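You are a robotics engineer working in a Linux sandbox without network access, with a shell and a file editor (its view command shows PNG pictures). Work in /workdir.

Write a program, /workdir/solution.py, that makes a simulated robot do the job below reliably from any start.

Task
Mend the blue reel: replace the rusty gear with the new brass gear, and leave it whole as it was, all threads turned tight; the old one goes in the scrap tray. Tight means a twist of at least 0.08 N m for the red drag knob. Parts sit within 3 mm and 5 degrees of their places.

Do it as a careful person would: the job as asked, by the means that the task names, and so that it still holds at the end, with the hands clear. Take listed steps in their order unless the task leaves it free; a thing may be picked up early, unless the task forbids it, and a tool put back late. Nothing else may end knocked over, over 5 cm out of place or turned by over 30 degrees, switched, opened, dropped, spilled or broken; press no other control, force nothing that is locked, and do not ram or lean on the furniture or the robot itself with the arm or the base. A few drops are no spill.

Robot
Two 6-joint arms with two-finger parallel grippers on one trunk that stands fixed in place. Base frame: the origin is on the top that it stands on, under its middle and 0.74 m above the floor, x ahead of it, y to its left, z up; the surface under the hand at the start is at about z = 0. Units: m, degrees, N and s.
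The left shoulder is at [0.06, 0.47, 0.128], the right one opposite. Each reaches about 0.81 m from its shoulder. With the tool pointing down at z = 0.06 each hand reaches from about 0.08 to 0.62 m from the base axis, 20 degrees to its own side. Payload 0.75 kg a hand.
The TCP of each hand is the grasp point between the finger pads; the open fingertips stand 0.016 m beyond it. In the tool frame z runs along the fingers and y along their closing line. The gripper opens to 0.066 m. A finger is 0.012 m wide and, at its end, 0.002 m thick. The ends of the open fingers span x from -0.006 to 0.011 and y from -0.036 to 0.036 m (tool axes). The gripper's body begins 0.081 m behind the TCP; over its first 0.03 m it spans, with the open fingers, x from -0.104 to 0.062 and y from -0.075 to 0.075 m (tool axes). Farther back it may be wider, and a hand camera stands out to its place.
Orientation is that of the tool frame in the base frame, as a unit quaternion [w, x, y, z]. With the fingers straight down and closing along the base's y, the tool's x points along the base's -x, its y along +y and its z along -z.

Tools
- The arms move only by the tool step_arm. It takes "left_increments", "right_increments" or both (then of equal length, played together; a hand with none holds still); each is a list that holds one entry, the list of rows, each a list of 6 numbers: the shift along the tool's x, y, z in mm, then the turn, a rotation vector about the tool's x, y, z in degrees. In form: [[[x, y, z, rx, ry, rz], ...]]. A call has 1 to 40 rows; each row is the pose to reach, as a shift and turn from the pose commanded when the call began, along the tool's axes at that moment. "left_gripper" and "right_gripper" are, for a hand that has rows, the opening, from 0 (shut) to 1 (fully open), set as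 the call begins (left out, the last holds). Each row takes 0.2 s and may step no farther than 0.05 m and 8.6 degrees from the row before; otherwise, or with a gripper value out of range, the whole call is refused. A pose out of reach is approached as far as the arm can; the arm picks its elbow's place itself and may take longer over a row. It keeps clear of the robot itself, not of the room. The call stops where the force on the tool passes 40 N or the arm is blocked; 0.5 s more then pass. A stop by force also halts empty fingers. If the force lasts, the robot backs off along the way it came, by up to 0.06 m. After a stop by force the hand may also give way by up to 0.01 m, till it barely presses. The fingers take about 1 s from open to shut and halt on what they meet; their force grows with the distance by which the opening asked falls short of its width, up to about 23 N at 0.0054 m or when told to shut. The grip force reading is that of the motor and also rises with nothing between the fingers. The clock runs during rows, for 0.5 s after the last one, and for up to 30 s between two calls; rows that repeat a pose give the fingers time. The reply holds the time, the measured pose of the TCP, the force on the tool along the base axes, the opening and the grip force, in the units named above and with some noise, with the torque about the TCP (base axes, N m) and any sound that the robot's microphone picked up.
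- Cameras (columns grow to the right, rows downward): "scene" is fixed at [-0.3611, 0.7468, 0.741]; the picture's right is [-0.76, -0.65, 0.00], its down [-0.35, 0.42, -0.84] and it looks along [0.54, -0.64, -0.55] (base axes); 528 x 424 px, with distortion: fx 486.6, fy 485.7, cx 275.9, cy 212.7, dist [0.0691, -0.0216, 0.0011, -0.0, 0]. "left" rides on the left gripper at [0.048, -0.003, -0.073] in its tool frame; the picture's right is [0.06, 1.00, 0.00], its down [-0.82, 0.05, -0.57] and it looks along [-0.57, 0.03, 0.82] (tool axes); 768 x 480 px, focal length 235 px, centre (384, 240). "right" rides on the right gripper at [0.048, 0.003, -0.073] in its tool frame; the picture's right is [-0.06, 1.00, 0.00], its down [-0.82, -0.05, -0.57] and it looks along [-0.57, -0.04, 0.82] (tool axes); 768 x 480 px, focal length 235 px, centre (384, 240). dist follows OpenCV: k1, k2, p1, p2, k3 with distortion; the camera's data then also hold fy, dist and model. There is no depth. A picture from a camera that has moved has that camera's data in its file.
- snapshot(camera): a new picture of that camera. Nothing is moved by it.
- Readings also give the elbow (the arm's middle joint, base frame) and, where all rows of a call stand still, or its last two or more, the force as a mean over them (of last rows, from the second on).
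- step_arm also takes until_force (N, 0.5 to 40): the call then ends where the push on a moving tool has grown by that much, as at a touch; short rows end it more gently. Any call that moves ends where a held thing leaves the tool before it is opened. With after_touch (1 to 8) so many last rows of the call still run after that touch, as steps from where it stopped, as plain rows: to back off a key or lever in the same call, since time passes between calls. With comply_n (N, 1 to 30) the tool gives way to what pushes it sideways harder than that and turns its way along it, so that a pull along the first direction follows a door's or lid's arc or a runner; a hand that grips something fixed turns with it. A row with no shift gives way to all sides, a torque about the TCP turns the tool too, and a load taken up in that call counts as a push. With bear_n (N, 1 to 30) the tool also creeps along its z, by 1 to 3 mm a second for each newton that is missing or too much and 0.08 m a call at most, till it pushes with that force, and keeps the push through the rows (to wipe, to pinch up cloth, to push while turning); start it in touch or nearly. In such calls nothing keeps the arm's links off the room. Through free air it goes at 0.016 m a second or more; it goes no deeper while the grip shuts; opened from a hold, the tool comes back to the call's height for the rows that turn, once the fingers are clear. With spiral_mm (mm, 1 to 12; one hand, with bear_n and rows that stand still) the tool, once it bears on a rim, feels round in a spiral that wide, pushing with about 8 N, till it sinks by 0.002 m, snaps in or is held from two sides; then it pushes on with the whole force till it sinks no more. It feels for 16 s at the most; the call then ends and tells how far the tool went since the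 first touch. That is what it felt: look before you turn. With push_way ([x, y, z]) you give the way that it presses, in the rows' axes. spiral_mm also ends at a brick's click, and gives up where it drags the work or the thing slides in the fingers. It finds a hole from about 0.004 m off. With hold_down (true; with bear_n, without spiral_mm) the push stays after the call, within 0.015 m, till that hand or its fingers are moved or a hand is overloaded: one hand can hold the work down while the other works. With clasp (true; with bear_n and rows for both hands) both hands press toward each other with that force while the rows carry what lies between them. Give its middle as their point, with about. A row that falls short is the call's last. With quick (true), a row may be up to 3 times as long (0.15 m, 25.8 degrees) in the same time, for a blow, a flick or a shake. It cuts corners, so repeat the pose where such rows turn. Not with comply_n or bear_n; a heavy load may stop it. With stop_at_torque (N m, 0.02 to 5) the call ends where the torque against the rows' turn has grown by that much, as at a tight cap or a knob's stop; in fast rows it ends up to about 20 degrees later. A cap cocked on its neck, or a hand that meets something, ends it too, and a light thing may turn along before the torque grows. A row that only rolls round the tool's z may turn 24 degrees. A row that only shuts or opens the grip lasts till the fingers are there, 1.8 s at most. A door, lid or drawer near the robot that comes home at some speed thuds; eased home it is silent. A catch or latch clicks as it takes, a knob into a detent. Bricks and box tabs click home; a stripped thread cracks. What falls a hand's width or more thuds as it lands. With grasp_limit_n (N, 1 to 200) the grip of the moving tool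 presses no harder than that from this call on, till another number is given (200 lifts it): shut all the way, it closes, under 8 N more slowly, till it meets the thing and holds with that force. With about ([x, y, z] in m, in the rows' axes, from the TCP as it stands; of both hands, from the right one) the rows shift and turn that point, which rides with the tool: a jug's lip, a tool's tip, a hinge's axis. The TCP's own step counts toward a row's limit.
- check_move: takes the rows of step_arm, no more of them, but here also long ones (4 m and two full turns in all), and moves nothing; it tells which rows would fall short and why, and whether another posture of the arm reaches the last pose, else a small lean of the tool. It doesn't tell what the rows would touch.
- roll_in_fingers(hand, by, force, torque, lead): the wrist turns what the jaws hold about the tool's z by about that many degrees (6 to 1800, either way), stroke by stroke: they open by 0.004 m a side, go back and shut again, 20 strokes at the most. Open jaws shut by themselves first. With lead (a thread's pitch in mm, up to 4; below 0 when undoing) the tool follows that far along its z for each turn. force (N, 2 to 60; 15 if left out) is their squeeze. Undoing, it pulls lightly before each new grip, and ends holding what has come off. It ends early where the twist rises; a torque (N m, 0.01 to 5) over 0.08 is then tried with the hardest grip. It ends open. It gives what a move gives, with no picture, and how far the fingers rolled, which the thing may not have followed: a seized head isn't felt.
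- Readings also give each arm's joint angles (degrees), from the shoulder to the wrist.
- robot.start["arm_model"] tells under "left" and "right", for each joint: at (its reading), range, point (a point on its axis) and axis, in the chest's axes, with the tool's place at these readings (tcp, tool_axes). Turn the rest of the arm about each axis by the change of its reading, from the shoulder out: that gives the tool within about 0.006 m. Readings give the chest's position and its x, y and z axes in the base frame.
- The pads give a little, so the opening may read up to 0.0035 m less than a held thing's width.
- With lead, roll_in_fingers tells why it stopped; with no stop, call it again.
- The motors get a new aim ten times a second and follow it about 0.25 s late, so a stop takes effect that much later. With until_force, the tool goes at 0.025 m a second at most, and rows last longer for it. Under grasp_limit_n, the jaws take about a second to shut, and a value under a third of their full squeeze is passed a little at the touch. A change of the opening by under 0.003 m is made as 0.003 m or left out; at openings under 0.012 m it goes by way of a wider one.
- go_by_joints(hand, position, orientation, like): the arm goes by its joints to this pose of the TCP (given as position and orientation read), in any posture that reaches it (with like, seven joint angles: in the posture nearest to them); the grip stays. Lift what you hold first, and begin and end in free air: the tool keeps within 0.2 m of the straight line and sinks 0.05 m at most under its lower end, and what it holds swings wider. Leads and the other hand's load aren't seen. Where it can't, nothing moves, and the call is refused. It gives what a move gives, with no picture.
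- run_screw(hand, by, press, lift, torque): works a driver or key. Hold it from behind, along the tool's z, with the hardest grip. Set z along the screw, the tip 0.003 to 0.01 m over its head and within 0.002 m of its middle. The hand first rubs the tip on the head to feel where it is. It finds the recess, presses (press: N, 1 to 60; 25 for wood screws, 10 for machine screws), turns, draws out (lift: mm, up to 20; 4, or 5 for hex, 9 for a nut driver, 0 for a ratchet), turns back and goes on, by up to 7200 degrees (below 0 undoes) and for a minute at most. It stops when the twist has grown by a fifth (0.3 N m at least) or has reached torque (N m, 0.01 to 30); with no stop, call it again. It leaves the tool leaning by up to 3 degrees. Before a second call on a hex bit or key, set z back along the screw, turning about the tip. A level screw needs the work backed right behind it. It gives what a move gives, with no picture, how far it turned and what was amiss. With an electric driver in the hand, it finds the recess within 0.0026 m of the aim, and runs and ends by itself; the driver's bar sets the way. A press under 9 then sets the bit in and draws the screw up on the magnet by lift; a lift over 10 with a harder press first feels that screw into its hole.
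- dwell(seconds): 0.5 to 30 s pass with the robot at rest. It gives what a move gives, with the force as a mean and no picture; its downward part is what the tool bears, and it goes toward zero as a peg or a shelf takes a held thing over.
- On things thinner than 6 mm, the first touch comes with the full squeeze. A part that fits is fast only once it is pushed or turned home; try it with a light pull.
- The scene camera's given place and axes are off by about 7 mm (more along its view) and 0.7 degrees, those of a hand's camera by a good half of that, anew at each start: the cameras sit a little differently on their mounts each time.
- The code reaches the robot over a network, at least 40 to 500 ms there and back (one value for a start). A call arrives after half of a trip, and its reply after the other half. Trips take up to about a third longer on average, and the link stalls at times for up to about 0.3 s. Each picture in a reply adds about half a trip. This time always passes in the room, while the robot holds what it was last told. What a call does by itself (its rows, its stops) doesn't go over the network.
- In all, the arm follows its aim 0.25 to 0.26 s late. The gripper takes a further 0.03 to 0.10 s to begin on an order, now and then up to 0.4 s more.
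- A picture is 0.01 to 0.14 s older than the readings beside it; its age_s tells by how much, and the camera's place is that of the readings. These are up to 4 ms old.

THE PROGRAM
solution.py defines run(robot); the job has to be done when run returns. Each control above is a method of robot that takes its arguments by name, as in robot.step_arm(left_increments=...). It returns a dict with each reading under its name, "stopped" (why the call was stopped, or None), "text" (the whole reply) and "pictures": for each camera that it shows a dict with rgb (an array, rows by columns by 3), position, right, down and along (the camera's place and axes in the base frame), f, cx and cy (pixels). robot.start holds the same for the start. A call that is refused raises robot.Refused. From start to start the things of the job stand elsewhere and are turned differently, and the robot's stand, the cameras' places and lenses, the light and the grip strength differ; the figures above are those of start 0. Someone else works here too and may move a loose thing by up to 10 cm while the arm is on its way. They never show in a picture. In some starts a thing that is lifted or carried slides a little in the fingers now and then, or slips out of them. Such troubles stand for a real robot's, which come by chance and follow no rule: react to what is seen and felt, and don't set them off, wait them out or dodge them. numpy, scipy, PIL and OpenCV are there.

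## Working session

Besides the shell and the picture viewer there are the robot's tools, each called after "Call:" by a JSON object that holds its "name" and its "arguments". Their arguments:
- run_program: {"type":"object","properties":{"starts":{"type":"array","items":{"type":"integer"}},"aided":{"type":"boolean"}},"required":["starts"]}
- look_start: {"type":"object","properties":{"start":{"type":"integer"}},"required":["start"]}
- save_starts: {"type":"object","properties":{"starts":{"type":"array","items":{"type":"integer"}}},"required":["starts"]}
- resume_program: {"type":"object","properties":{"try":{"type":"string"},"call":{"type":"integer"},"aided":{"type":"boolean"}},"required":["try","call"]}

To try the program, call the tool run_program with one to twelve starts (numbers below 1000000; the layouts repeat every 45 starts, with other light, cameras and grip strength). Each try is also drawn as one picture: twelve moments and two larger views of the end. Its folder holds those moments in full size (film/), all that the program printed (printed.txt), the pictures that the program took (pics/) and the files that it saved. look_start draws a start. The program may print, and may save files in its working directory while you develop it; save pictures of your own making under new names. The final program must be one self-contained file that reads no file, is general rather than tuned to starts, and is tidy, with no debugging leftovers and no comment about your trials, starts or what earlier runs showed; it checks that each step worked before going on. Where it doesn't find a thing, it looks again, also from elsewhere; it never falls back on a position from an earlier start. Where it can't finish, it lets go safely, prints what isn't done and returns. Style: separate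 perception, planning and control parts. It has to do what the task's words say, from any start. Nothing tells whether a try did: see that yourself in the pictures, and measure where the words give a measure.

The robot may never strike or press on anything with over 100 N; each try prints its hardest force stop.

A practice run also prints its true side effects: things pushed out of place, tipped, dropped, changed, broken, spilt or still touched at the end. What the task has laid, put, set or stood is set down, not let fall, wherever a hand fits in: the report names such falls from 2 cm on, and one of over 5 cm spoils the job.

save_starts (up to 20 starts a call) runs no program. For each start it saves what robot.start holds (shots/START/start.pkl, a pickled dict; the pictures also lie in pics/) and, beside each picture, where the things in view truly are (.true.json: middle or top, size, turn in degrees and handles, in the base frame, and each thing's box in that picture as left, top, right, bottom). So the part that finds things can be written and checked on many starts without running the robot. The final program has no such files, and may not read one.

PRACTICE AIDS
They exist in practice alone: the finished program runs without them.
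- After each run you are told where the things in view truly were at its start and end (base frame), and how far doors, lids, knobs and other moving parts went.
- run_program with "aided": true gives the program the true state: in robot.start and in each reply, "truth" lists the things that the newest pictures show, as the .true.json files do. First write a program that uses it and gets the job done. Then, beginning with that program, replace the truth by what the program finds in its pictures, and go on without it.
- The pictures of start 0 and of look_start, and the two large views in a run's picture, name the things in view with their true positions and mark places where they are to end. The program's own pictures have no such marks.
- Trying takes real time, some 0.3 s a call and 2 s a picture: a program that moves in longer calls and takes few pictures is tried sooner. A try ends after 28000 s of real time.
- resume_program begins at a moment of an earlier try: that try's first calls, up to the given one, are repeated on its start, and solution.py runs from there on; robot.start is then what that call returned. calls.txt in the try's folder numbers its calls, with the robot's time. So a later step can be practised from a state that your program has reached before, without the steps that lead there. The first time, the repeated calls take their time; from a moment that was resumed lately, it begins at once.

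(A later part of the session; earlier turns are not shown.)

```bash
cd /workdir && cat src/f_worker.py
```

```text
# =============================================================================
# Control: what one hand can do with the parts
# =============================================================================

# Viewpoints over each half of the bench: x, y, z, lean, spin and sway.
SURVEY = {'right': [(0.30, -0.51, 0.28, -5, 0, 0), (0.21, -0.36, 0.29, -20, 0, 0), (0.13, -0.30, 0.28, -10, 55, 10),
                    (0.22, -0.22, 0.29, 22, 0, 0), (0.28, -0.28, 0.30, 0, -75, -10), (0.27, -0.15, 0.31, 10, -70, 8),
                    (0.12, -0.18, 0.27, -5, 60, -8)],
          'left': [(0.24, 0.37, 0.27, -20, 0, 0), (0.11, 0.28, 0.26, -25, 0, 8), (0.14, 0.17, 0.26, 10, -55, 10),
                   (0.29, 0.25, 0.27, 0, 65, -10), (0.30, 0.14, 0.30, 15, 55, 0), (0.28, 0.06, 0.30, 25, -30, -8),
                   (0.22, 0.10, 0.28, 15, -70, 0)]}
# Viewpoints round the knob: back toward the shoulder, up, lean and spin.
ROUND_KNOB = {'right': [(0.0, 0.075, 0, 75), (0.03, 0.06, 20, 0), (0.0, 0.075, -8, -75), (0.0, 0.05, 0, 0)],
              'left': [(0.03, 0.075, 25, 60), (0.03, 0.075, 25, -60), (0.01, 0.075, 30, -20), (0.02, 0.055, 22, 0)]}
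REST = {'right': (0.22, -0.36, 0.29), 'left': (0.24, 0.36, 0.28)}
BENCH_MIDDLE = np.array([0.18, 0.0, 0.0])
KNOB_HEIGHT = 0.16          # of the knob's foot over the bench, on the whole reel
STROKE = 165                # how far the wrist rolls to either side
STROKE_LEAD = 0.9 * MM      # how far the knob travels in one stroke
THREAD = 6 * MM             # how far it rises till it is free
TIGHT_TWIST = 0.17          # N m as read: the 0.08 asked for, the wrist's friction and a margin
FIRM_TWIST = 0.25           # N m as read, from which no more readings are needed
DIP_PATTERN = [(0, 0), (1.8, 0), (-1.8, 0), (0, 1.8), (0, -1.8), (2, 2), (-2, -2), (2, -2), (-2, 2), (3.6, 0), (-3.6, 0)]


@dataclass
class Place:
    """Where a part lies."""
    pose: np.ndarray
    side: str               # the hand that knows it
    heading: float = None   # that of the hand, if it has stood the part there
    close: bool = False     # whether the pose comes from close views


class Worker:
    """One hand with what it has seen. Each hand measures for itself, as the arms' errors differ."""

    def __init__(self, robot, side, places):
        self.hand = Hand(robot, side)
        self.places = places    # the parts that lie about, shared by both hands
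        self.hints = {}         # where the parts would lie, should they go missing
        self.bench = self.points = self.room = self.cradle = self.tray = None
        self.tip = None         # the shaft's tip
        self.reel = None        # the reel as last seen, till the hand touches or leaves it
        self.lean = 0           # how far the fingers must lean to work at the reel
        self.load = None        # the part in the fingers
        self.held = None        # its pose in the tool frame
        self.held_lean = 0      # the lean of the fingers at which it stands
        self.held_well = True   # whether it stood when it was taken, and has not turned since
        self.failed = []        # the poses at which taking or setting down has failed since it last worked

    # ---- looking

    def travel(self, pose, height=None):
        """Go to a pose in free air, with the load or else with open fingers."""
        load = apply(self.held, circle(self.load.radius)) if self.load else np.zeros((0, 3))
        height = height or (choose_height(self.hand, self.room, pose, load)[0] if self.room else Hand.TRAVEL_HEIGHT)
        self.reel = None
        self.hand.travel(pose, height, gap=None if self.load else Hand.FULL_GAP)

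    def look_from(self, pose, height=None):
        self.travel(pose, height)
        return self.hand.look()

    def look_round(self, shift=(0, 0, 0)):
        hand = self.hand
        return [self.look_from(hand.over(np.add(viewpoint[:3], shift), *viewpoint[3:])) for viewpoint in SURVEY[hand.side]]

    def survey(self, other=None):
        """Calibrate the arm, map the bench and find the reel; the other hand's points help with the map."""
        hand, views = self.hand, []
        for shift in ((0, 0, 0), (-0.02, 0.02, 0.02), (0.01, -0.02, 0.03)):
            views += self.look_round(shift)
            points = calibrate(hand.model, views)
            knob, score = search_outlines(KNOB.outlines, views, BENCH_MIDDLE + KNOB_HEIGHT * UP, 0.25, 3)
            if len(points) >= 20 and score > KNOB.good_fit:
                break
        else:
            raise Trouble(f'the {hand.side} camera does not find the reel')
        back = -turn('z', hand.bearing(knob))[:, 0]
        near = [self.look_from(hand.over(knob + way * back + up * UP, lean, spin), 0.2)
                for way, up, lean, spin in ROUND_KNOB[hand.side]]
        self.points = calibrate(hand.model, views + near)
        knob, score = fit_outlines(KNOB.outlines, near, upright(knob), 0.012, 0.004)
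        if score < KNOB.good_fit:
            raise Trouble(f'the {hand.side} camera does not make out the drag knob')
        self.tip = knob[:3, 3] + KNOB.seat * UP
        self.lean = next(lean for lean in (0, 22, 28, 34)
                         if lean == 34 or hand.can_reach(hand.over(self.tip + 0.07 * UP, lean - 2)))
        borrowed = np.zeros((0, 3)) if other is None else other.points[other.points[:, 2] > 0.015] + self.tip - other.tip
        self.bench = Bench(views + near, np.r_[self.points, borrowed])
        self.cradle, self.room = self.bench.find_cradle(self.tip), Room(self.bench)
        self.free_room()

    def view_reel(self, height):
        """Three views of the shaft from between the open fingers, which stand this high over its tip."""
        hand = self.hand
        pose = raised(hand.over(self.tip, self.lean) @ upright([0, 0, -0.015]), height) @ pose_of([0, 0, 0, 0, 0, -45])
        at_reel = span(hand.position, self.tip) < 0.02
        views = [self.look_from(pose, pose[2, 3] if at_reel else None)]
        for angle in (90, -45):
            hand.roll_by(angle)
            views.append(hand.look())
        return views

    def see_reel(self):
        """The reel as it is now. It lies loose in its cradle, so it is measured anew after each touch."""
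        for height, radius in ((0.02, 0.008), (0.03, 0.025), (0.02, 0.008), (0.08, 0.11), (0.02, 0.012)):
            if self.reel is None:
                reel = read_reel(self.view_reel(height), self.tip, radius)
                if reel:
                    self.tip, self.reel = reel.tip, reel if height < 0.025 else None
        if self.reel is None:
            raise Trouble(f'the {self.hand.side} camera does not make out the reel')
        return self.reel

    def see_tray(self):
        """Find the tray anew, as it stands loose; returns the views of it."""
        hand, bench = self.hand, self.bench
        half = np.array(REST[hand.side])
        tray = self.tray or bench.find_tray(bench.views, half, 0.32, self.tip)[0]
        for _ in range(3):
            views = [self.look_from(hand.over(np.r_[tray.middle[:2], 0.22], 0, spin)) for spin in (-80, 80)]
            found, score = bench.find_tray(views, tray.middle, 0.13, self.tip)
            if score > Tray.GOOD_FIT and span(found.middle, tray.middle) < 0.04:
                self.tray = found
                return views
            tray = found if score > Tray.GOOD_FIT else bench.find_tray(self.look_round(), half, 0.32, self.tip)[0]
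        raise Trouble('the scrap tray is not to be seen')

    def known_things(self):
        """Upright cylinders (middle, radius, extent) round the parts that lie about."""
        return [(part.middle(place.pose), part.radius + part.height / 4 * (tilt_of(place.pose) > FALLEN),
                 part.extent(place.pose)) for part, place in self.places.items()]

    def free_room(self, freed=None):
        """The room over the bench as it is now, with a cylinder left out if need be."""
        self.cradle.tip, self.cradle.spool_on = self.tip, SPOOL not in self.places
        self.room.update(self.cradle, self.tray, self.known_things(), freed)
        return self.room

    def spot(self, part, views):
        """The foot of the part if the views show it standing on the bench, or None."""
        centre = np.r_[(BENCH_MIDDLE + REST[self.hand.side])[:2] / 2, self.bench.level]
        foot, score = search_outlines(part.outlines, views, centre, 0.35, 2)
        return foot if score > part.good_fit else None

    def orbit(self, point):
        """Close views of what lies under a point, from several sides; none if there is no room for that."""
        poses = choose_orbit(self.hand, self.free_room(), point)
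        views = [self.look_from(pose) for pose in poses if len(poses) > 2]
        if views:
            self.room.carve(views)
        return views

    def likely_places(self, part):
        """Where a missing part may be: where it lay last, where something has come, where something looks like it."""
        if part in self.hints:
            yield self.hints.pop(part)
        count = len(SURVEY[self.hand.side]) + len(ROUND_KNOB[self.hand.side])
        views = [self.look_from(view.tool) for view in self.bench.views[-count:]]
        yield from self.bench.new_things(views, self.known_things() + [(self.tip - 0.027 * UP, SPOOL.radius, 0.037)])
        if SPOOL in self.places:
            yield self.tip - 0.058 * UP     # on the rotor
        foot = self.spot(part, views)
        if foot is not None:
            yield part.middle(upright(foot))

    def search(self, part):
        """Look for a part and note its place; returns whether it was found where this hand can take it."""
        for middle in self.likely_places(part):
            floor = self.cradle.floor_under(middle, self.bench.level)
            afloat = middle[2] - floor > part.radius + 0.014
            if afloat or any(span(middle, other) < radius for other, radius, _ in self.known_things()):
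                continue
            views = self.orbit(part.resting(middle, floor) + part.radius * UP)
            pose, score = fit_any_pose(part, views, part.resting(middle, floor)) if views else (None, 0)
            if score > part.fair_fit and self.cradle.distance(part.middle(pose)) > 0:
                pose = pose if tilt_of(pose) > FALLEN else part.lying(part.middle(pose), np.eye(3))
                if self.plan_grasp(part, pose):
                    self.places[part] = Place(pose, self.hand.side, close=True)
                    return True
        return False

    def examine(self, part, place, grasp):
        """The pose of a standing part, measured from close above a grasp."""
        poses = choose_viewpoints(self.hand, self.room, grasp)
        views = [self.look_from(poses[0])]
        for pose in poses[1:]:
            self.hand.move(pose)
            views.append(self.hand.look())
        pose, score = fit_outlines(part.outlines, views, upright(place.pose[:3, 3]), 0.012, 0.003 * (place.heading is None))
        if part is BRASS_GEAR:
            leaning, score = fit_outlines(part.outlines, views, pose, 0.003, 0.002, 8)
            pose = leaning if tilt_of(leaning) > 6 else pose
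        if score < part.good_fit:
            raise Trouble(f'the {part.name} is not where it was')
        return pose

    def see_held(self):
        """Measure where the load sits between the fingers; returns the camera's place in the tool frame."""
        view = self.hand.look()
        pose, score = fit_outlines(self.load.outlines, [view], self.hand.pose @ self.held, 0.007)
        if score < 0.7 * self.load.good_fit:
            self.held_well = False
            raise Trouble(f'the {self.load.name} does not sit in the fingers as it should')
        self.held = inv(self.hand.pose) @ pose
        return apply(inv(self.hand.pose), view.position)

    def load_has_shifted(self):
        """Whether the load no longer shows where it was measured between the fingers."""
        expected = self.hand.pose @ self.held
        pose, score = fit_outlines(self.load.outlines, [self.hand.look()], expected, 0.007)
        return score < 0.4 * self.load.good_fit or span(pose[:3, 3], expected[:3, 3]) > 3 * MM

    # ---- taking

    def holds(self, part, askew=False):
        """Whether the fingers stand as far apart as the part is wide."""
        widths = part.width(np.linspace(0, askew, 20)) - 1.3 * MM
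        return widths.min() - 2.5 * MM < self.hand.gap < widths.max() + 2.5 * MM

    def check_grip(self, part, askew=False):
        if not self.holds(part, askew):
            raise Trouble(f'the fingers do not hold the {part.name}')

    def plan_grasp(self, part, pose, heading=None):
        """The heading, lean and shift at which to take a part, or None."""
        room = self.free_room((part.middle(pose), part.radius, part.extent(pose)))
        return choose_grasp(self.hand, room, part, pose, self.lean, self.failed) if heading is None else (heading, self.lean)

    def grip(self, part, pose, grasp, tolerance):
        """Come down round a part with the opened fingers and shut them, which squares it unless it lies too askew."""
        hand, (heading, lean) = self.hand, grasp[:2]
        askew = askew_of(pose, heading) > SQUARING
        hand.reach(grasp_pose(part, pose, *grasp), tolerance)
        hand.set_gap(0, relax=True)
        self.check_grip(part, askew)
        self.failed.clear()
        self.load, self.held_lean, self.held_well = part, lean, tilt_of(pose) < FALLEN
        if not askew:
            self.held_lean += pitch_of(pose, heading)
            pose = part.lying(part.middle(pose), turn('z', heading) @ turn('y', pitch_of(pose, heading)))
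        self.held = inv(hand.pose) @ pose

    def pick_up(self, part):
        """Pick a part up from its place; returns whether it is held so that it can go onto the shaft."""
        hand, place = self.hand, self.places.pop(part)
        pose = place.pose if place.close else upright(place.pose[:3, 3])
        self.hints[part] = part.middle(pose)
        grasp = self.plan_grasp(part, pose, place.heading)
        if grasp is None:
            raise Trouble(f'the {hand.side} hand cannot get at the {part.name}')
        if place.close:
            self.travel(drawn_back(grasp_pose(part, pose, *grasp), HOVER))
        else:
            pose = self.examine(part, place, grasp_pose(part, pose, *grasp))
            hand.move(drawn_back(grasp_pose(part, pose, *grasp), HOVER))
        self.failed.append(grasp_pose(part, pose, *grasp))
        hand.set_gap(choose_opening(self.room, part, pose, grasp) if place.close else part.opening)
        if not hand.feel_way(drawn_back(self.failed[-1], 0.02)):
            raise Trouble(f'something is in the way to the {part.name}')
        self.grip(part, pose, grasp, 2.2 * MM)
        hand.move(drawn_back(hand.pose, HOVER))
        self.check_grip(part, askew_of(pose, grasp[0]) > SQUARING)
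        return grasp[1] == self.lean and tilt_of(pose) == 0

    def take_from_shaft(self, part):
        """Draw the uppermost part off the shaft."""
        hand, reel = self.hand, self.see_reel()
        foot = (reel.tip if part is SPOOL else reel.axis) + (reel.lift - part.seat) * UP
        self.reel = None
        hand.set_gap(part.opening)
        self.grip(part, upright(foot), (hand.bearing(self.tip), self.lean), 1.6 * MM)
        hand.move(raised(hand.pose, self.tip[2] + 0.018 - foot[2]), pace=0.007)
        self.check_grip(part)

    # ---- putting

    def holding(self, point, target, rotation):
        """The tool pose with this rotation that brings a point of the held part to the target."""
        return make_pose(rotation, target - rotation @ apply(self.held, point))

    def let_go(self, spare):
        """Open the fingers by so much."""
        self.hand.relax()
        self.hand.set_gap(self.hand.gap + spare)
        self.load = None

    def set_down(self, foot, heading, lean):
        """Lower the load until it is borne, and let go; returns the point on which it rests."""
        hand, part = self.hand, self.load
        turned = pointing_down(np.zeros(3), heading, -lean)
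        middle = foot + part.extent(turned @ self.held) * UP
        down = over_bench(self.holding(part.height / 2 * UP, middle, turned[:3, :3]), foot[2] - 0.002)
        self.travel(raised(down, HOVER))
        self.failed.append(down)
        if hand.feel_way(raised(down, 0.012)):
            hand.move(down, pace=0.005)
        # If it is borne too soon at a second place as well, it hangs lower in the fingers than was thought.
        if hand.position[2] > down[2, 3] + 0.012 and len(self.failed) < 2:
            raise Trouble(f'something lies where the {part.name} should go')
        self.failed.clear()
        self.hints[part] = part.middle(hand.pose @ self.held)
        self.let_go(0.012)
        hand.move(raised(hand.pose, 0.025), pace=0.01)
        return np.r_[self.hints[part][:2], foot[2]]

    def put_aside(self):
        """Set the load on the bench: standing if the hand can lean so far, else turned as far as it can."""
        part, room = self.load, self.free_room()
        for leans in righting_leans(part, self.held_lean, self.lean):
            if spot := choose_place(self.hand, room, part, set(leans), self.failed):
                foot = self.set_down(*spot, leans[0])
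                if self.held_well and abs(self.held_lean - leans[0]) < FALLEN:
                    self.places[part] = Place(upright(foot), self.hand.side, spot[1] if leans[1] == self.lean else None)
                return
        raise Trouble(f'there is no free place for the {part.name}')

    def put_in_tray(self):
        """Stand the load in the middle of the tray, and look whether it lies there."""
        part, tray = self.load, self.tray
        grasp = choose_grasp(self.hand, self.free_room(), part, upright(tray.middle), self.held_lean)
        if grasp is None:
            raise Trouble('the scrap tray is out of reach')
        foot = self.set_down(tray.middle, *grasp[:2])
        view = self.look_from(raised(grasp_pose(part, upright(foot), *grasp), HOVER), HOVER)
        pose, score = fit_outlines(part.outlines, [view], upright(foot), 0.02)
        self.see_tray()
        if score < part.good_fit or self.tray.beyond(pose[:3, 3]) > -part.radius:
            raise Trouble(f'the {part.name} is not to be seen in the tray')
        self.places[part] = Place(pose, self.hand.side)

    def thread_on(self):
        """Find the shaft's tip with the load's bore and slip the bore over it."""
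        hand, part = self.hand, self.load
        mouth = part.mouth * UP
        rotation = hand.over(self.tip, self.lean)[:3, :3]
        outward, sideways = turn('z', hand.bearing(self.tip))[:, :2].T
        self.travel(self.holding(np.zeros(3), self.tip + 0.018 * UP, rotation))
        self.check_grip(part)
        camera = self.see_held()

        # Set down beside the bore first: that tells how high the part is held.
        carried, beside = apply(self.held, mouth), self.tip + 0.0045 * sideways
        hand.move(self.holding(mouth, beside + 0.008 * UP, rotation), pace=0.01)
        excess = hand.dip(carried, beside - 0.006 * UP) - self.tip[2] + 0.4 * MM
        if excess < -0.004:
            raise Trouble(f'the {part.name} does not meet the shaft')
        sight = hand.pose[:3, :3] @ (apply(self.held, part.height / 2 * UP) - camera)
        self.held = inv(hand.pose) @ upright(-sight * excess / sight[2]) @ hand.pose @ self.held
        carried = apply(self.held, mouth)

        for along, across in DIP_PATTERN:
            target = self.tip + (along * outward + across * sideways) * MM
            hand.move(raised(hand.pose, 0.011), self.holding(mouth, target + 0.007 * UP, rotation), pace=0.008)
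            hand.line_up(carried, target)
            if hand.dip(carried, target - 0.007 * UP) < self.tip[2] - 0.0027:
                break
        else:
            raise Trouble(f'the {part.name} does not go onto the shaft')
        if self.load_has_shifted():
            self.held_well = False
            hand.move(raised(hand.pose, 0.025), pace=0.008)
            raise Trouble(f'the {part.name} has slid off the shaft')

    def slide_home(self, part):
        """Slide the held part down the shaft to its seat."""
        hand, seat = self.hand, self.tip[2] - part.seat
        for push in (0.002, 0.005, 0.009):
            hand.move(raised(hand.pose, seat - push - apply(hand.pose, self.held[:3, 3])[2]), pace=0.006)
            if apply(hand.pose, self.held[:3, 3])[2] < seat + 0.002:
                return
        raise Trouble(f'the {part.name} sticks on the shaft')

    def leave_reel(self):
        """Let go of what is on the shaft and rise clear of it."""
        self.let_go(0.014)
        self.hand.move(raised(self.hand.pose, max(self.tip[2] + 0.035 - self.hand.position[2], 0.005)), pace=0.014)

    def put_on_shaft(self):
        part = self.load
        self.thread_on()
        if part is not KNOB:
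            self.slide_home(part)
        self.leave_reel()

    # ---- the drag knob

    def take_knob(self, lift, angle):
        """Grip the knob, which stands so far over its seat, with the wrist on its axis and rolled to an angle."""
        hand = self.hand
        hand.set_gap(2 * KNOB.radius + 0.012)
        hand.roll_to(angle)
        grasp = pointing_down(self.tip + (0.7 * lift - KNOB.seat + KNOB.hold + PAD[2]) * UP, heading_of(hand.pose))
        miss = difference(hand.pose, grasp)[:3] * MM
        amiss = np.linalg.norm(miss[:2]) > 1.9 * MM or abs(miss[2]) > 1.4 * MM + 0.25 * lift
        if amiss:
            hand.move(raised(grasp, 0.012), pace=0.008)
            hand.reach(grasp, 1.4 * MM)
        hand.set_gap(0, relax=amiss)
        self.reel = None
        self.check_grip(KNOB)

    def unscrew_knob(self):
        """Turn the knob past the end of its thread."""
        lift = max(self.see_reel().lift, 0)
        for stroke in range(int(np.ceil((THREAD - lift) / STROKE_LEAD)) + 1):
            self.take_knob(min(lift + stroke * STROKE_LEAD, THREAD), STROKE)
            self.hand.roll_to(-STROKE)
        self.leave_reel()

    def run_knob_down(self):
        """Screw the knob on, slowly toward the end, until its twist rises."""
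        lift = self.see_reel().lift
        for _ in range(int(lift / STROKE_LEAD) + 3):
            self.take_knob(max(lift, 0), -STROKE)
            if self.hand.roll_to(STROKE, step=23.5 if lift > 2.5 * MM else 6, stop_at_torque=0.12):
                break
            lift -= STROKE_LEAD
        self.leave_reel()

    def tighten_knob(self):
        """Turn the knob by small steps until it is tight; returns whether it became so."""
        self.take_knob(max(self.see_reel().lift, 0), -30)
        twists, tight = [0.0], False
        while not tight and len(twists) < 45:
            self.hand.roll_by(1.3)
            twists.append(self.hand.twist)
            tight = np.mean(twists[-2:]) > FIRM_TWIST or min(twists[-5:]) > TIGHT_TWIST
        self.hand.set_gap(2 * KNOB.radius + 0.004)
        self.leave_reel()
        return tight

    # ---- after a step

    def clear_tip(self, part):
        """Take a part away that has been left cocked on the shaft's tip."""
        middle = self.tip + (part.height / 2 - part.mouth) * UP
        views = self.orbit(middle + part.radius * UP)
        if not views or (part is not KNOB and fit_outlines(
                part.outlines, views, upright(self.tip - part.seat * UP), 0.004)[1] > part.good_fit):
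            return
        pose, score = fit_any_pose(part, views, middle)
        if score > part.fair_fit and (tilt_of(pose) > 10 or span(apply(pose, part.mouth * UP), self.tip) > 0.004):
            self.places[part] = Place(pose, self.hand.side, close=True)
            self.pick_up(part)
            self.put_aside()

    def recover(self):
        """Get back to empty fingers in free air: a load is set aside, a part on the shaft is left there."""
        hand, part = self.hand, self.load
        self.reel = None
        hand.settle()
        if part is None:
            self.let_go(0.014 * hand.shut)
            return hand.rise(back=0.04 * (hand.position[2] < 0.1))
        mouth = apply(hand.pose @ self.held, part.mouth * UP)
        at_reel = span(mouth, self.tip) < 0.03 and mouth[2] > self.tip[2] - 0.08
        if at_reel and hand.gap < 0.008:
            if hand.gap > 0.003:        # the fingers have shut on the shaft and may have lifted the reel
                hand.move(raised(hand.pose, -0.01), pace=0.004)
            self.let_go(0.03)
            hand.rise()
            self.clear_tip(part)
        elif hand.gap < 0.003:
            self.load, self.hints[part] = None, np.r_[mouth[:2], self.bench.level]
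            hand.rise(back=0.04 * (hand.position[2] < 0.1))
        elif at_reel and mouth[2] < self.tip[2] - 0.004:
            self.leave_reel()
        else:
            self.held_well &= self.holds(part)
            hand.rise()
            self.put_aside()

    def rest(self):
        self.travel(self.hand.over(REST[self.hand.side], -10))
```

```bash
cd /workdir && cat src/g_job.py src/c_parts.py
```

```text
# =============================================================================
# The job
# =============================================================================

OLD_PARTS = (RUSTY_GEAR, BEARING, SPOOL, KNOB)
NEW_PARTS = (BRASS_GEAR, BEARING, SPOOL, KNOB)


class Repair:
    """The stages of the job. Each looks how things stand, so it can be begun again after a trouble."""

    ATTEMPTS, REPEATS = 12, 4

    def __init__(self, robot):
        self.places = {}
        self.right, self.left = Worker(robot, 'right', self.places), Worker(robot, 'left', self.places)
        self.busy = self.left

    def use(self, worker):
        """Go on with this hand; the other one is parked first."""
        if worker is not self.busy:
            self.busy.rest()
            self.busy = worker
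        return worker

    def locate(self, part):
        """The hand that knows or finds where the part lies."""
        def rank(one):
            return len(one.failed) > 1, part not in one.hints, one is not self.busy

        for worker in sorted((self.right, self.left), key=rank):
            if part not in self.places:
                self.use(worker).search(part)
        if part not in self.places:
            raise Trouble(f'the {part.name} is not to be seen where a hand can take it')
        return self.right if self.places[part].side == 'right' else self.left

    def fetch(self, part):
        """The hand that has picked the part up so that it can go onto the shaft; it is taken anew as need be."""
        for _ in range(6):
            worker = self.use(self.locate(part))
            worker.see_reel()
            if worker.pick_up(part):
                return worker
            worker.put_aside()
        raise Trouble(f'the {part.name} cannot be stood up')

    def survey(self):
        if self.right.bench is None:
            self.use(self.right).survey()
        if self.right.tray is None:
            self.use(self.right).see_tray()
        self.use(self.left).survey(self.right)
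        foot = self.left.spot(BRASS_GEAR, self.left.bench.views)
        if foot is not None:
            self.places[BRASS_GEAR] = Place(upright(foot), 'left')

    def unscrew_knob(self):
        right = self.use(self.right)
        if right.see_reel().count == WHOLE:
            right.unscrew_knob()
            if right.see_reel().lift < THREAD - 1.5 * MM:
                raise Trouble('the drag knob has not come loose')

    def strip_reel(self):
        while True:
            count = self.use(self.right).see_reel().count
            for part in OLD_PARTS[max(count, 1):]:
                self.locate(part)
            if count <= 1:
                return
            self.use(self.right).take_from_shaft(OLD_PARTS[count - 1])
            self.right.put_aside()

    def scrap_rusty_gear(self):
        if self.use(self.right).see_reel().count == 0 and self.locate(RUSTY_GEAR) is self.left:
            self.fetch(RUSTY_GEAR).put_on_shaft()       # the left hand cannot reach the tray
        right = self.use(self.right)
        right.see_tray()
        if RUSTY_GEAR in self.places:
            self.fetch(RUSTY_GEAR)
        else:
            right.take_from_shaft(RUSTY_GEAR)
        right.put_in_tray()

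    def build_reel(self):
        while (count := self.use(self.right).see_reel().count) < WHOLE:
            self.fetch(NEW_PARTS[count]).put_on_shaft()

    def screw_knob_tight(self):
        self.build_reel()
        right = self.right
        right.run_knob_down()
        if right.see_reel().lift > 2 * MM:
            raise Trouble('the drag knob has not gone all the way down')
        if not right.tighten_knob():
            raise Trouble('the drag knob is not tight yet')
        if right.see_reel().count < WHOLE:
            raise Trouble('the drag knob is not on the reel')

    def persist(self, stage):
        """Do a stage, beginning it again after each trouble unless that keeps coming back; returns whether it got done."""
        troubles = []
        while len(troubles) < self.ATTEMPTS and max(map(troubles.count, troubles), default=0) < self.REPEATS:
            try:
                if troubles:
                    self.busy.recover()
                stage()
                return True
            except (Trouble, ValueError, cv2.error) as trouble:
                print(f'Trouble: {trouble}.')
                troubles.append(str(trouble))
        return False

    def withdraw(self):
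        """Leave the work with empty hands clear of everything."""
        if self.busy.load or self.busy.reel is None:
            self.busy.recover()
        self.busy.rest()


def run(robot):
    repair = Repair(robot)
    stages = [('find the reel', repair.survey),
              ('unscrew the drag knob', repair.unscrew_knob),
              ('take the reel apart', repair.strip_reel),
              ('put the rusty gear in the scrap tray', repair.scrap_rusty_gear),
              ('put the reel together with the brass gear', repair.build_reel),
              ('turn the drag knob tight', repair.screw_knob_tight)]
    while stages and repair.persist(stages[0][1]):
        stages.pop(0)
    repair.persist(repair.withdraw)
    print('Not done: ' + '; '.join(name for name, _ in stages) + '.' if stages else 'The reel is mended.')
# =============================================================================
# Perception: round parts, found by fitting their outlines to pictures
# =============================================================================

# Cues: weights for the logarithms of red, green and blue, and for colourfulness.
RED = np.array([0.7, -1.0, 0.3, 0.0])
YELLOW = np.array([0.3, 0.7, -1.0, 0.0])
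GOLD = np.array([0.4, 0.6, -0.5, 0.0])
RUST = np.array([0.8, -0.4, -0.6, 0.0])
WARM = np.array([0.6, 0.2, -0.8, 0.0])
DARK = np.array([-1.0, -1.0, -1.0, 0.0]) / 3
GREY = np.array([0.0, 0.0, 0.0, -1.5])
STEEL = GREY - 0.6 * DARK


@dataclass
class Ring:
    """A circle on a part (mm, from its foot) across which the colour changes."""
    radius: float
    height: float
    cue: object = None      # the tint that is stronger inside than outside; None for any change
    side: int = 0           # +1 or -1 if, from above, only the half near to or far from the camera shows
    face: int = 0           # +1 or -1 if it shows only from above or from below
    thin: bool = False      # a line of that tint, not an edge
    absent: bool = False    # it counts in favour if nothing shows there
    ragged: float = 0.0     # how far teeth stand out from the circle
    weight: float = 1.0

    def probes(self, facing, pixel, count):
        """Points inside the outline, and for each of them those outside; facing is the camera's direction."""
        spread = np.radians(75 if self.side else 180 - 180 / count)
        far = self.side * facing[2] < 0
        angles = np.arctan2(facing[1], facing[0]) + np.pi * far + np.linspace(-spread, spread, count)
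        outward = np.c_[np.cos(angles), np.sin(angles), 0 * angles]
        points = (self.radius * outward + self.height * UP) * MM
        across = unit(np.cross(facing, np.cross(UP, outward)))
        across = across * np.sign((across * outward).sum(1, keepdims=True)) * pixel + outward * self.ragged * MM
        if self.thin:
            return points, [points - 1.8 * across, points + 1.8 * across]
        return points - across, [points + across]


@dataclass
class Flanks:
    """The two straight outlines of a cylinder (mm)."""
    radius: float
    low: float
    high: float
    cue: object = None
    weight: float = 1.0
    face, absent = 0, False

    def probes(self, facing, pixel, count):
        outward = unit(np.cross(UP, facing)) * np.repeat([-1, 1], count // 2)[:, None]
        points = (self.radius * outward + np.tile(np.linspace(self.low, self.high, count // 2), 2)[:, None] * UP) * MM
        return points - outward * pixel, [points + outward * pixel]


def outline_scores(outlines, view, feet, rotations, reach, count=36):
    """How well the outlines fit a view, from 0 to 1, for each place of the foot; reach is in pixels."""
    colours = view.log_colours(0.6 * reach)
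    offset = view.position - feet.mean(0)
    pixel = reach * max(offset @ -view.pose[:3, 2], 0.03) / view.focal[0]
    facing = unit(offset) @ rotations.mean(0)

    def colours_at(points):
        pixels = view.project(feet[:, None] + points @ rotations.transpose(0, 2, 1)).astype(np.float32)
        return cv2.remap(colours, pixels, None, cv2.INTER_LINEAR)

    total, outlines = 0, [outline for outline in outlines if not outline.face or outline.face * facing[2] > 0.3]
    for outline in outlines:
        inside, outsides = outline.probes(facing, pixel, count)
        changes = colours_at(inside) - np.array([colours_at(outside) for outside in outsides])
        change = np.linalg.norm(changes[..., :3], axis=-1) / 2 if outline.cue is None else changes @ outline.cue
        change = change.min(0)
        fit = (change / (np.abs(change) + 0.25)).mean(1)
        total += outline.weight * (0.25 - fit if outline.absent else fit)
    return total / sum(outline.weight for outline in outlines) * view.contains(view.project(feet), 8)


def disc_grid(radius, step):
    steps = np.arange(-np.ceil(radius / step), np.ceil(radius / step) + 1) * step
    grid = np.stack(np.meshgrid(steps, steps, [0.0]), -1).reshape(-1, 3)
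    return grid[np.linalg.norm(grid, axis=1) <= radius]


def search_outlines(outlines, views, centre, radius, witnesses):
    """The place on the level of the centre that fits best in so many of the views, and its score."""
    patch = disc_grid(0.043, 2 * MM)
    feet = (centre + disc_grid(radius + 0.03, 0.06))[:, None] + patch[np.abs(patch).max(1) < 0.031]
    scores = np.zeros((len(views),) + feet.shape[:2])
    for view, view_scores in zip(views, scores):
        for index in np.nonzero(view.contains(view.project(feet.mean(1)), -20))[0]:
            view_scores[index] = outline_scores(outlines, view, feet[index], np.eye(3)[None], 1.8, 14)
    scores = np.sort(scores, axis=0)[-witnesses:].mean(0)
    return feet.reshape(-1, 3)[scores.argmax()], scores.max()


def fit_outlines(outlines, views, guess, radius, height_spread=0.0, tilt_spread=0.0):
    """The pose of a part whose foot is within the radius of the guessed pose, and how well it fits."""
    foot, rotation = guess[:3, 3], guess[:3, :3]

    def scores_of(steps, reach):
        tilts = Rotation.from_rotvec(np.c_[steps[:, 3:], 0 * steps[:, 3]], degrees=True).as_matrix()
        feet, rotations = foot + steps[:, :3] @ rotation.T, rotation @ tilts
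        return np.mean([outline_scores(outlines, view, feet, rotations, reach) for view in views], 0), feet, rotations

    pixel = min(np.linalg.norm(view.position - foot) for view in views) / views[0].focal[0]
    grid = np.pad(disc_grid(radius, 1.5 * pixel), ((0, 0), (0, 2)))
    grid = np.concatenate([grid + [0, 0, level * height_spread, 0, 0] for level in ((-1, 0, 1) if height_spread else (0,))])
    best = grid[np.concatenate([scores_of(steps, 1.6)[0] for steps in np.array_split(grid, len(grid) // 5000 + 1)]).argmax()]
    shape = np.diag([1.5 * pixel, 1.5 * pixel, height_spread / 2, tilt_spread, tilt_spread])
    random = np.random.default_rng(0)
    for round_ in range(18 if tilt_spread else 10):
        draws = random.standard_normal((100, 5)) @ shape.T
        steps = best + np.r_[draws, -draws]
        leaders = steps[np.argsort(-scores_of(steps, 1.6 if round_ < 3 else 1.0)[0])[:30]]
        values, axes = np.linalg.eigh((leaders - best).T @ (leaders - best) / len(leaders))
        best, shape = leaders.mean(0), axes * np.sqrt(np.maximum(values, 0)) * 1.15
    score, feet, rotations = scores_of(best[None], 1.0)
    return make_pose(rotations[0], feet[0]), score[0]


@dataclass(frozen=True, eq=False)
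class Part:
    """A part of the reel. Heights count from its foot."""
    name: str
    radius: float
    height: float
    hold: float         # the height at which the pads take it when it stands
    waist: float        # and when it has fallen over
    seat: float         # how far below the shaft's tip its foot lies when fitted
    mouth: float        # the height at which its bore begins
    outlines: tuple     # those that show when it stands
    good_fit: float     # the score from which they count as seen
    all_round: tuple    # the outlines that show from any side
    fair_fit: float     # the score from which those count as seen
    reversible: bool = False

    @property
    def opening(self):
        return min(2 * self.radius + 0.018, 0.066)

    def middle(self, pose):
        return apply(pose, self.height / 2 * UP)

    def extent(self, pose):
        """How far it reaches below and above its middle."""
        tilt = np.radians(tilt_of(pose))
        return self.height / 2 * abs(np.cos(tilt)) + self.radius * np.sin(tilt)

    def width(self, askew):
        """How wide it is along a line; askew is the cosine of the angle between that line and its axis."""
        return 2 * self.radius * np.sqrt(1 - askew ** 2) + self.height * askew

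    def resting(self, point, floor):
        """About where its middle is if it rests in some way at a point, on a floor of that height."""
        return np.r_[point[:2], floor + (self.height / 2 + self.radius) / 2]

    @property
    def righting(self):
        """The tilt from which it still falls back onto its foot."""
        return np.degrees(np.arctan2(self.radius, self.height / 2)) - 8

    def lying(self, middle, rotation):
        return make_pose(rotation, middle - rotation[:, 2] * self.height / 2)


def drum(radius, low, high, cue, ragged=0.0):
    """The outlines of a cylinder against what lies behind it."""
    return (Ring(radius, high, cue, side=-1, ragged=ragged), Ring(radius, low, cue, side=1, ragged=ragged),
            Flanks(radius + ragged / 2, low, high, cue, weight=min((high - low) / radius, 1)))


def gear(name, radius, cue, good_fit, marks, reversible):
    return Part(name, 0.012, 0.011, 0.0075, 0.004, 0.060, 0.0,
                (Ring(3.1, 11, DARK), Ring(radius, 8, cue, ragged=0.9, weight=1.5)), good_fit,
                drum(radius, 0, 8.5, cue, 0.9) + (Ring(2.9, 10.5, DARK, face=1), Ring(2.9, 0, DARK, face=-1)) + marks,
                0.36, reversible)


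KNOB = Part('drag knob', 0.019, 0.019, 0.005, 0.0025, 0.011, 0.0,
            (Ring(18.8, 1, RED, side=1), Ring(18.8, 5, RED, side=-1)), 0.35,
            drum(18.8, 0.5, 5, RED) + (Ring(3.1, 0, DARK, face=-1, weight=0.5),), 0.3)
SPOOL = Part('spool', 0.0285, 0.052, 0.039, 0.011, 0.063, 0.022,
             (Ring(3.4, 52, DARK), Ring(28.2, 51.3, YELLOW, side=-1)), 0.3,
             (Ring(28.3, 0, YELLOW, side=1), Ring(28.2, 50, YELLOW, side=-1), Flanks(28.3, 1, 19, YELLOW),
              Ring(3.4, 52, DARK, face=1)), 0.3)
BEARING = Part('bearing', 0.0085, 0.008, 0.0065, 0.004, 0.049, 0.0,
               (Ring(3.1, 8, DARK), Ring(5.9, 8, RED, thin=True), Ring(8.5, 7.5, GREY, side=-1),
                Ring(8.5, 7.5, side=-1, weight=0.5)), 0.28,
               drum(8.5, 0.3, 7.7, STEEL)
               + tuple(ring for height, face in ((8, 1), (0, -1))
                       for ring in (Ring(3.1, height, DARK, face=face), Ring(5.9, height, RED, face=face, thin=True),
                                    Ring(8.4, height, side=face, face=face))), 0.3, True)
HUB = (Ring(7.2, 9.5, face=1, thin=True, weight=1.5), Ring(7.2, -1, face=-1, thin=True, absent=True, weight=1.5))
RUSTY_GEAR = gear('rusty gear', 11.5, RUST, 0.25, (), True)
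BRASS_GEAR = gear('brass gear', 12, GOLD, 0.4, HUB, False)


def axis_rotations(count):
    """Rotations that turn an upright axis into directions spread evenly over the sphere."""
    steps = np.arange(count)
    angles = np.c_[137.5 * steps, np.degrees(np.arccos(np.linspace(1, -1, count)))]
    return Rotation.from_euler('ZY', angles, degrees=True).as_matrix()


def fit_any_pose(part, views, centre):
    """The pose of a part that lies in any way with its middle near the centre, and how well it fits."""
    reach = 2.0 + 60 * part.radius
    step = 0.9 * reach * np.linalg.norm(views[0].position - centre) / views[0].focal[0]
    middles = np.concatenate([centre + disc_grid(0.02 + part.radius / 2, step) + level * UP
                              for level in np.arange(-2, 3) * (0.002 + part.height / 8)])
    rotations = axis_rotations(120)
    scores = sum(np.array([outline_scores(part.all_round, view, middles - rotation[:, 2] * part.height / 2,
                                          rotation[None], reach, 12) for rotation in rotations]) for view in views)
    guesses = []
    for index in np.argsort(-scores.max(1)):
        if len(guesses) < 6 and all(rotations[index, :, 2] @ guess[:3, 2] < 0.8 for guess in guesses):
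            guesses.append(part.lying(middles[scores[index].argmax()], rotations[index]))
    pose, score = max((fit_outlines(part.all_round, views, guess, step, step, 8) for guess in guesses),
                      key=lambda fit: fit[1])
    if part.reversible and tilt_of(pose) > 90:
        pose = part.lying(part.middle(pose), pose[:3, :3] @ turn('x', 180))
    return pose, score


# Outlines on the reel, counted from the shaft's tip. Each landmark is the uppermost thing when so many
# parts are fitted (the rotor's nut, a gear, the bearing, the spool, the knob), with its good fit.
SHAFT_TIP = (Flanks(2.8, -10, -2, GREY), Flanks(2.8, -10, -2), Ring(2.4, -0.7, GREY, side=-1), Ring(2.4, -0.7, side=-1))
LANDMARKS = (((Ring(5.75, -62, WARM),), 0.33),
             ((Ring(12.8, -55, WARM, ragged=0.9),), 0.42),
             ((Ring(8.8, -42.5, GREY), Ring(5.9, -42, RED, thin=True)), 0.15),
             ((Ring(28.2, -11.7, YELLOW, side=-1),), 0.27),
             ((Ring(18.8, -10, RED, side=1), Ring(18.8, -6, RED, side=-1)), 0.35))
WHOLE = len(LANDMARKS) - 1


@dataclass
class Reel:
    """The reel as last seen."""
    count: int              # how many parts are on the shaft
    tip: np.ndarray         # the shaft's tip
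    axis: np.ndarray        # the point at the tip's height over the middle of the uppermost part
    lift: float             # how far the knob stands over its seat


def read_reel(views, tip, radius):
    """What close views show of the reel, whose shaft's tip is expected within a radius; or None."""
    for count in range(WHOLE, -1, -1):
        outlines, good_fit = LANDMARKS[count]
        play = 3 * MM * (count == WHOLE)
        pose, score = fit_outlines(outlines, views, upright(tip + play * UP), radius, play)
        if score > good_fit:
            axis = np.r_[pose[:2, 3], tip[2]]
            if count == WHOLE:
                return Reel(count, axis, axis, pose[2, 3] - tip[2])
            pose, score = fit_outlines(SHAFT_TIP, views, pose, 3 * MM)
            seen = score > 0.22 and span(pose[:3, 3], axis) < 2 * MM
            return Reel(count, pose[:3, 3] if seen else axis, axis, 0.0)
    return None
```

```bash
cd /workdir && cat sabotage.py tracer.py; ls runs | tail -30
```

```text
def setup(robot):
    rng=np.random.default_rng(int(abs(np.sum(robot.start['right_position']+robot.start['left_position']+robot.start['right_force']))*1e4))
    parts=(BRASS_GEAR,BEARING,SPOOL,KNOB)
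    plan={(p,'tip') for p in parts if rng.random()<0.5}|{(p,'drop') for p in (BRASS_GEAR,BEARING,KNOB) if rng.random()<0.6}
    force={p for p in parts if rng.random()<0.6}; L('PLAN',[(p.name,ph) for p,ph in plan],[p.name for p in force])
    thread=Worker.thread_on; awk=awkwardness; grip=Worker.grip
    def th(s):
        h=s.hand
        if (s.load,'drop') in plan:
            plan.discard((s.load,'drop')); room=s.free_room()
            for _ in range(400):
                a=rng.uniform(0,6.3); pos=np.r_[s.tip[:2]+rng.uniform(0.08,0.13)*np.array([np.cos(a),np.sin(a)]),rng.uniform(0.06,0.1)]
                p=h.over(pos,rng.uniform(-30,40),rng.uniform(-90,90),rng.choice([-1,1])*rng.uniform(40,60))
                if room.clearance(way_in(p,hand_hull(0.04),0))>0.012 and apply(p,hand_hull(0.04))[:,2].min()>0.02 and h.can_go_to(p):
                    s.travel(p); L('SABOTAGE',s.load.name,short(h.position)); h.set_gap(h.gap+0.008); h.set_gap(0); raise Trouble('sabotage %.3f'%rng.random())
        if (s.load,'tip') in plan:
            plan.discard((s.load,'tip')); a=np.radians(h.bearing(s.tip)+rng.choice([0,180])+rng.uniform(-50,50)); d=rng.uniform(0.004,0.007)
            s.tip=s.tip+[d*np.cos(a),d*np.sin(a),0]; L('SABOTIP',s.load.name,round(d*1e3,1),round(np.degrees(a)-h.bearing(s.tip)))
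        return thread(s)
    def aw(part,pose,heading,lean,wanted):
        return awk(part,pose,heading,lean,wanted)-0.5*(part in force and askew_of(pose,heading)>SQUARING)
    def gr(s,part,pose,grasp,tol):
        if askew_of(pose,grasp[0])>SQUARING: force.discard(part); L('ASKEW',part.name,round(askew_of(pose,grasp[0]),2))
        return grip(s,part,pose,grasp,tol)
    Worker.thread_on=th; Worker.grip=gr; globals()['awkwardness']=aw
setup(robot)
# development wrapper: logs what the program does, keeps checkpoints, resumes from them
import pickle,time,traceback,functools,glob,os,json,shutil,resource
for f in sorted(glob.glob('/workdir/src/[a-y]_*.py')): exec(compile(open(f).read(),f,'exec'))
exec(open('/workdir/ckpt.py').read())
np.set_printoptions(precision=4,suppress=True,linewidth=220)
class T: f=None; nviews=0; stack=[]; clock=0; calls=0; fits=[]; extra={}; job=None; stage=None; truth={}; hook=None
def L(*a): print(f'{T.clock:5.0f}',' '*len(T.stack),*a,file=T.f,flush=True)
def short(x):
    if isinstance(x,Part): return x.name
    if isinstance(x,np.ndarray) and x.shape==(4,4): return f'{(x[:3,3]*1e3).round(1)} t{tilt_of(x):.1f}'
    if isinstance(x,np.ndarray) and x.shape==(3,): return str((x*1e3).round(1))
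    if isinstance(x,(float,np.floating)): return '%.4g'%x
    if isinstance(x,tuple) and 0<len(x)<4 and not isinstance(x[0],(Ring,Flanks)): return '('+', '.join(map(short,x))+')'
    if isinstance(x,(bool,int,np.integer,np.bool_,str)) or x is None: return str(x)
    if type(x).__name__=='Tray': return f'tray {short(x.middle)} {x.angle}'
    return '.'
def checkpoint():
    if T.job is not None: save_state(f'ck/{T.calls}.pkl',dict(job=T.job,stage=T.stage,nviews=T.nviews))
def wrap(owner,name,after=None,head=True):
    if not (hasattr(owner,name) if owner else name in globals()): return
    fn=getattr(owner,name) if owner else globals()[name]
    @functools.wraps(fn)
    def g(*a,**k):
        if head and not T.stack: checkpoint()
        if head: L('>',name,*[s for s in map(short,a) if s!='.'],f'#{T.calls}' if not T.stack else '')
        T.stack.append(name+(':'+a[1].name if len(a)>1 and isinstance(a[1],Part) else ''))
        try: r=fn(*a,**k)
        except Trouble as e:
            T.stack.pop()
            if not getattr(e,'told',0): L('!!',name,e); e.told=1
            raise
        except BaseException: T.stack.pop(); raise
        T.stack.pop()
        if after: L('<',name,after(r,*a))
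        return r
    setattr(owner,name,g) if owner else globals().__setitem__(name,g)
_note=Hand.note
def note(s,r):
    _note(s,r); T.clock=r.get('clock',T.clock)
    if r.get('stopped'): L('STOP',r['stopped'],short(s.position),'gap',s.gap)
    snd=[l for l in r.get('text','').split('\n') if any(w in l.lower() for w in ('sound','heard','thud','click','crack','short','clear of'))]
    if snd and T.clock: L('SOUND',[x[:120] for x in snd])
Hand.note=note
def look(s):
    r=s.robot.snapshot(camera=s.side); v=View(r['pictures'][s.side],s.joints).correct(s.model); v.id=T.nviews; T.nviews+=1
    v.tag=s.side+' '+'/'.join(T.stack); v.gap=s.gap; v.clock=T.clock; v.truth=r.get('truth'); save_view(v)
    for t in v.truth or []:
        if any(n in t['name'] for n in ('gear','spool','knob','tray','blue reel')) and 'bulk' not in t['name']:
            x=np.r_[np.array(t['centre'])*1e3,t['tilt']]; T.truth[t['name']]=t
            if np.abs(x-T.extra.get(t['name'],x+9)).max()>3: L('TRUE',t['name'],x); T.extra[t['name']]=x
    return v
Hand.look=look
_binit=Bench.__init__
def binit(s,views,points): _binit(s,views,points); s.made_from=([v.id for v in views],points)
Bench.__init__=binit
def err(r,s,*p): return f'{short(s.position)} err {difference(s.pose,[x for x in p if isinstance(x,np.ndarray) and x.shape==(4,4)][-1])[:3].round(1)} gap {s.gap}'
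for m in ('move','travel'): wrap(Hand,m,err,False)
wrap(Hand,'anchor',lambda r,s:s.aim_known,False)
wrap(Hand,'set_gap',lambda r,s,*a:f'{s.gap} {short(s.position)}',False)
wrap(Hand,'roll_by',lambda r,s,*a:f'{r} j7 {s.joints[5]:.0f} twist {s.twist:.3f} gap {s.gap} {short(s.position)}',False)
wrap(Hand,'dip',lambda r,s,c,t:f'stays {(r-t[2])*1e3:.1f} off {((apply(s.pose,c)-t)*1e3).round(1)[:2]}',False)
wrap(Hand,'line_up',lambda r,s,*a:'',False)
def fitlog(r,o,v,*a): T.fits.append(('/'.join(T.stack),[x.id for x in v],a,r)); return f'views {[x.id for x in v]} from {short(a[0])} -> {short(r)}'
_fit=fit_outlines
wrap(None,'fit_outlines',fitlog,False); _wfit=fit_outlines
def fit_outlines(*a,**k): return (_fit if T.stack and T.stack[-1].startswith('fit_any_pose') else _wfit)(*a,**k)
wrap(None,'search_outlines',fitlog,False)
wrap(None,'fit_any_pose',lambda r,p,v,c:fitlog(r,p,v,c)+f' middle {short(p.middle(r[0]))}',False)
wrap(None,'calibrate',lambda r,m,v:f'{len(r)} {m.errors.round(1)}',False)
wrap(None,'choose_grasp',lambda r,h,room,part,pose,*a:'none' if r is None else f'{short(tuple(r))} pitch {pitch_of(pose,r[0]):.0f} askew {askew_of(pose,r[0]):.2f} room {1e3*room.clearance(way_in(grasp_pose(part,pose,*r),hand_hull(tight_opening(part,pose,r[0]),0.012),HOVER)):.0f}',False)
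wrap(None,'choose_place',lambda r,h,room,part,leans,*a:'none' if r is None else f'{short(r)} leans {leans} room {1e3*room.clearance(apply(grasp_pose(part,upright(r[0]),r[1],max(leans)),hand_hull(part.opening))):.0f}',False)
wrap(None,'read_reel',lambda r,*a:r and f'count {r.count} tip {short(r.tip)} axis {short(r.axis)} lift {r.lift*1e3:.1f}',False)
wrap(Bench,'find_cradle',lambda r,*a:r.angle,False)
wrap(Hand,'feel_way',lambda r,*a:r,False)
wrap(Bench,'find_tray',lambda r,*a:short(r),False)
wrap(Bench,'new_things',lambda r,s,v,*a:f'views {[x.id for x in v]} '+' '.join(short(x) for x in r),False)
for m,f in list(vars(Worker).items()):
    if callable(f) and m not in ('__init__','look_from','room','check_grip','holding','holds','let_go','view_reel','look_round','take_knob','likely_places','known_things','travel','free_room','plan_grasp'):
        wrap(Worker,m,(lambda r,s,*a:f'held {short(s.held)} lean {s.held_lean:.0f}') if m in ('grip','see_held') else (lambda r,s:f'{r} {s.load.name} true tilt {[t["tilt"] for n,t in T.truth.items() if n.endswith(s.load.name) and (s.load is not SPOOL or "gold" in n)]}') if m=='load_has_shifted' else None)
class Counted:
    def __init__(s,r): s.r=r; s.start=r.start; s.Refused=r.Refused
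    def __getattr__(s,n):
        def g(**k):
            if T.hook: T.hook(s,n,k)
            T.calls+=1; return getattr(s.r,n)(**k)
        return g
_run=run; _init=Repair.__init__; _persist=Repair.persist
def init(s,r):
    if T.job is None: _init(s,r)
    else: s.__dict__.update(T.job.__dict__)
    T.job=s
def persist(s,stage):
    if T.extra.get('skip') and stage.__name__!=T.stage: return True
    T.extra['skip']=False; T.stage=stage.__name__; L('=====',T.stage); return _persist(s,stage)
Repair.__init__=init; Repair.persist=persist
def run(robot):
    T.f=open('log.txt','w'); T.nviews=0; T.fits=[]; T.stack=[]; T.extra={}; T.job=None; T.calls=0; T.hook=None; t0=time.time()
    robot=Counted(robot); os.makedirs('ck',exist_ok=True); os.makedirs('views',exist_ok=True)
    pickle.dump({k:x for k,x in robot.start.items() if k!='pictures'},open('start.pkl','wb'))
    try:
        script=None
        if 'arm_model' not in robot.start or robot.start.get('clock',1)>0:
            how=json.load(open('/workdir/resume.json')); src='/workdir/runs/'+how['try']; script=how.get('script')
            st=load_state(src,how['call'],robot,copy=True); T.job,T.stage,T.nviews=st['job'],st['stage'],st['nviews']; T.calls=how['call']
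            for w in (T.job.left,T.job.right):
                if w.bench: w.room=Room(w.bench); w.free_room()
            shutil.copy(src+'/start.pkl','start.pkl'); T.extra['skip']=True
        elif os.path.exists('/workdir/sabotage.py'): exec(open('/workdir/sabotage.py').read(),globals(),dict(robot=robot))
        if script: globals().update(robot=robot,job=T.job); exec(open('/workdir/'+script).read(),globals())
        else: _run(robot)
    except BaseException: L(traceback.format_exc()); print('FAILED',T.clock,traceback.format_exc().splitlines()[-1])
    T.stack=[]; checkpoint()
    L('done real',round(time.time()-t0),'cpu',round(time.process_time()),'views',T.nviews,'calls',T.calls,'MB',resource.getrusage(0).ru_maxrss//1024)
    pickle.dump(T.fits,open('fits.pkl','wb'))
032_start213
033_start114
033_start115
033_start116
033_start117
033_start118
033_start119
033_start120
033_start121
033_start122
033_start123
035_start117
036_start117
037_start117
038_start117
039_start116
040_start116
041_start116
042_start116
044_start121
045_start117
045_start120
045_start121
045_start214
045_start215
045_start216
045_start217
045_start218
045_start219
045_start224
```

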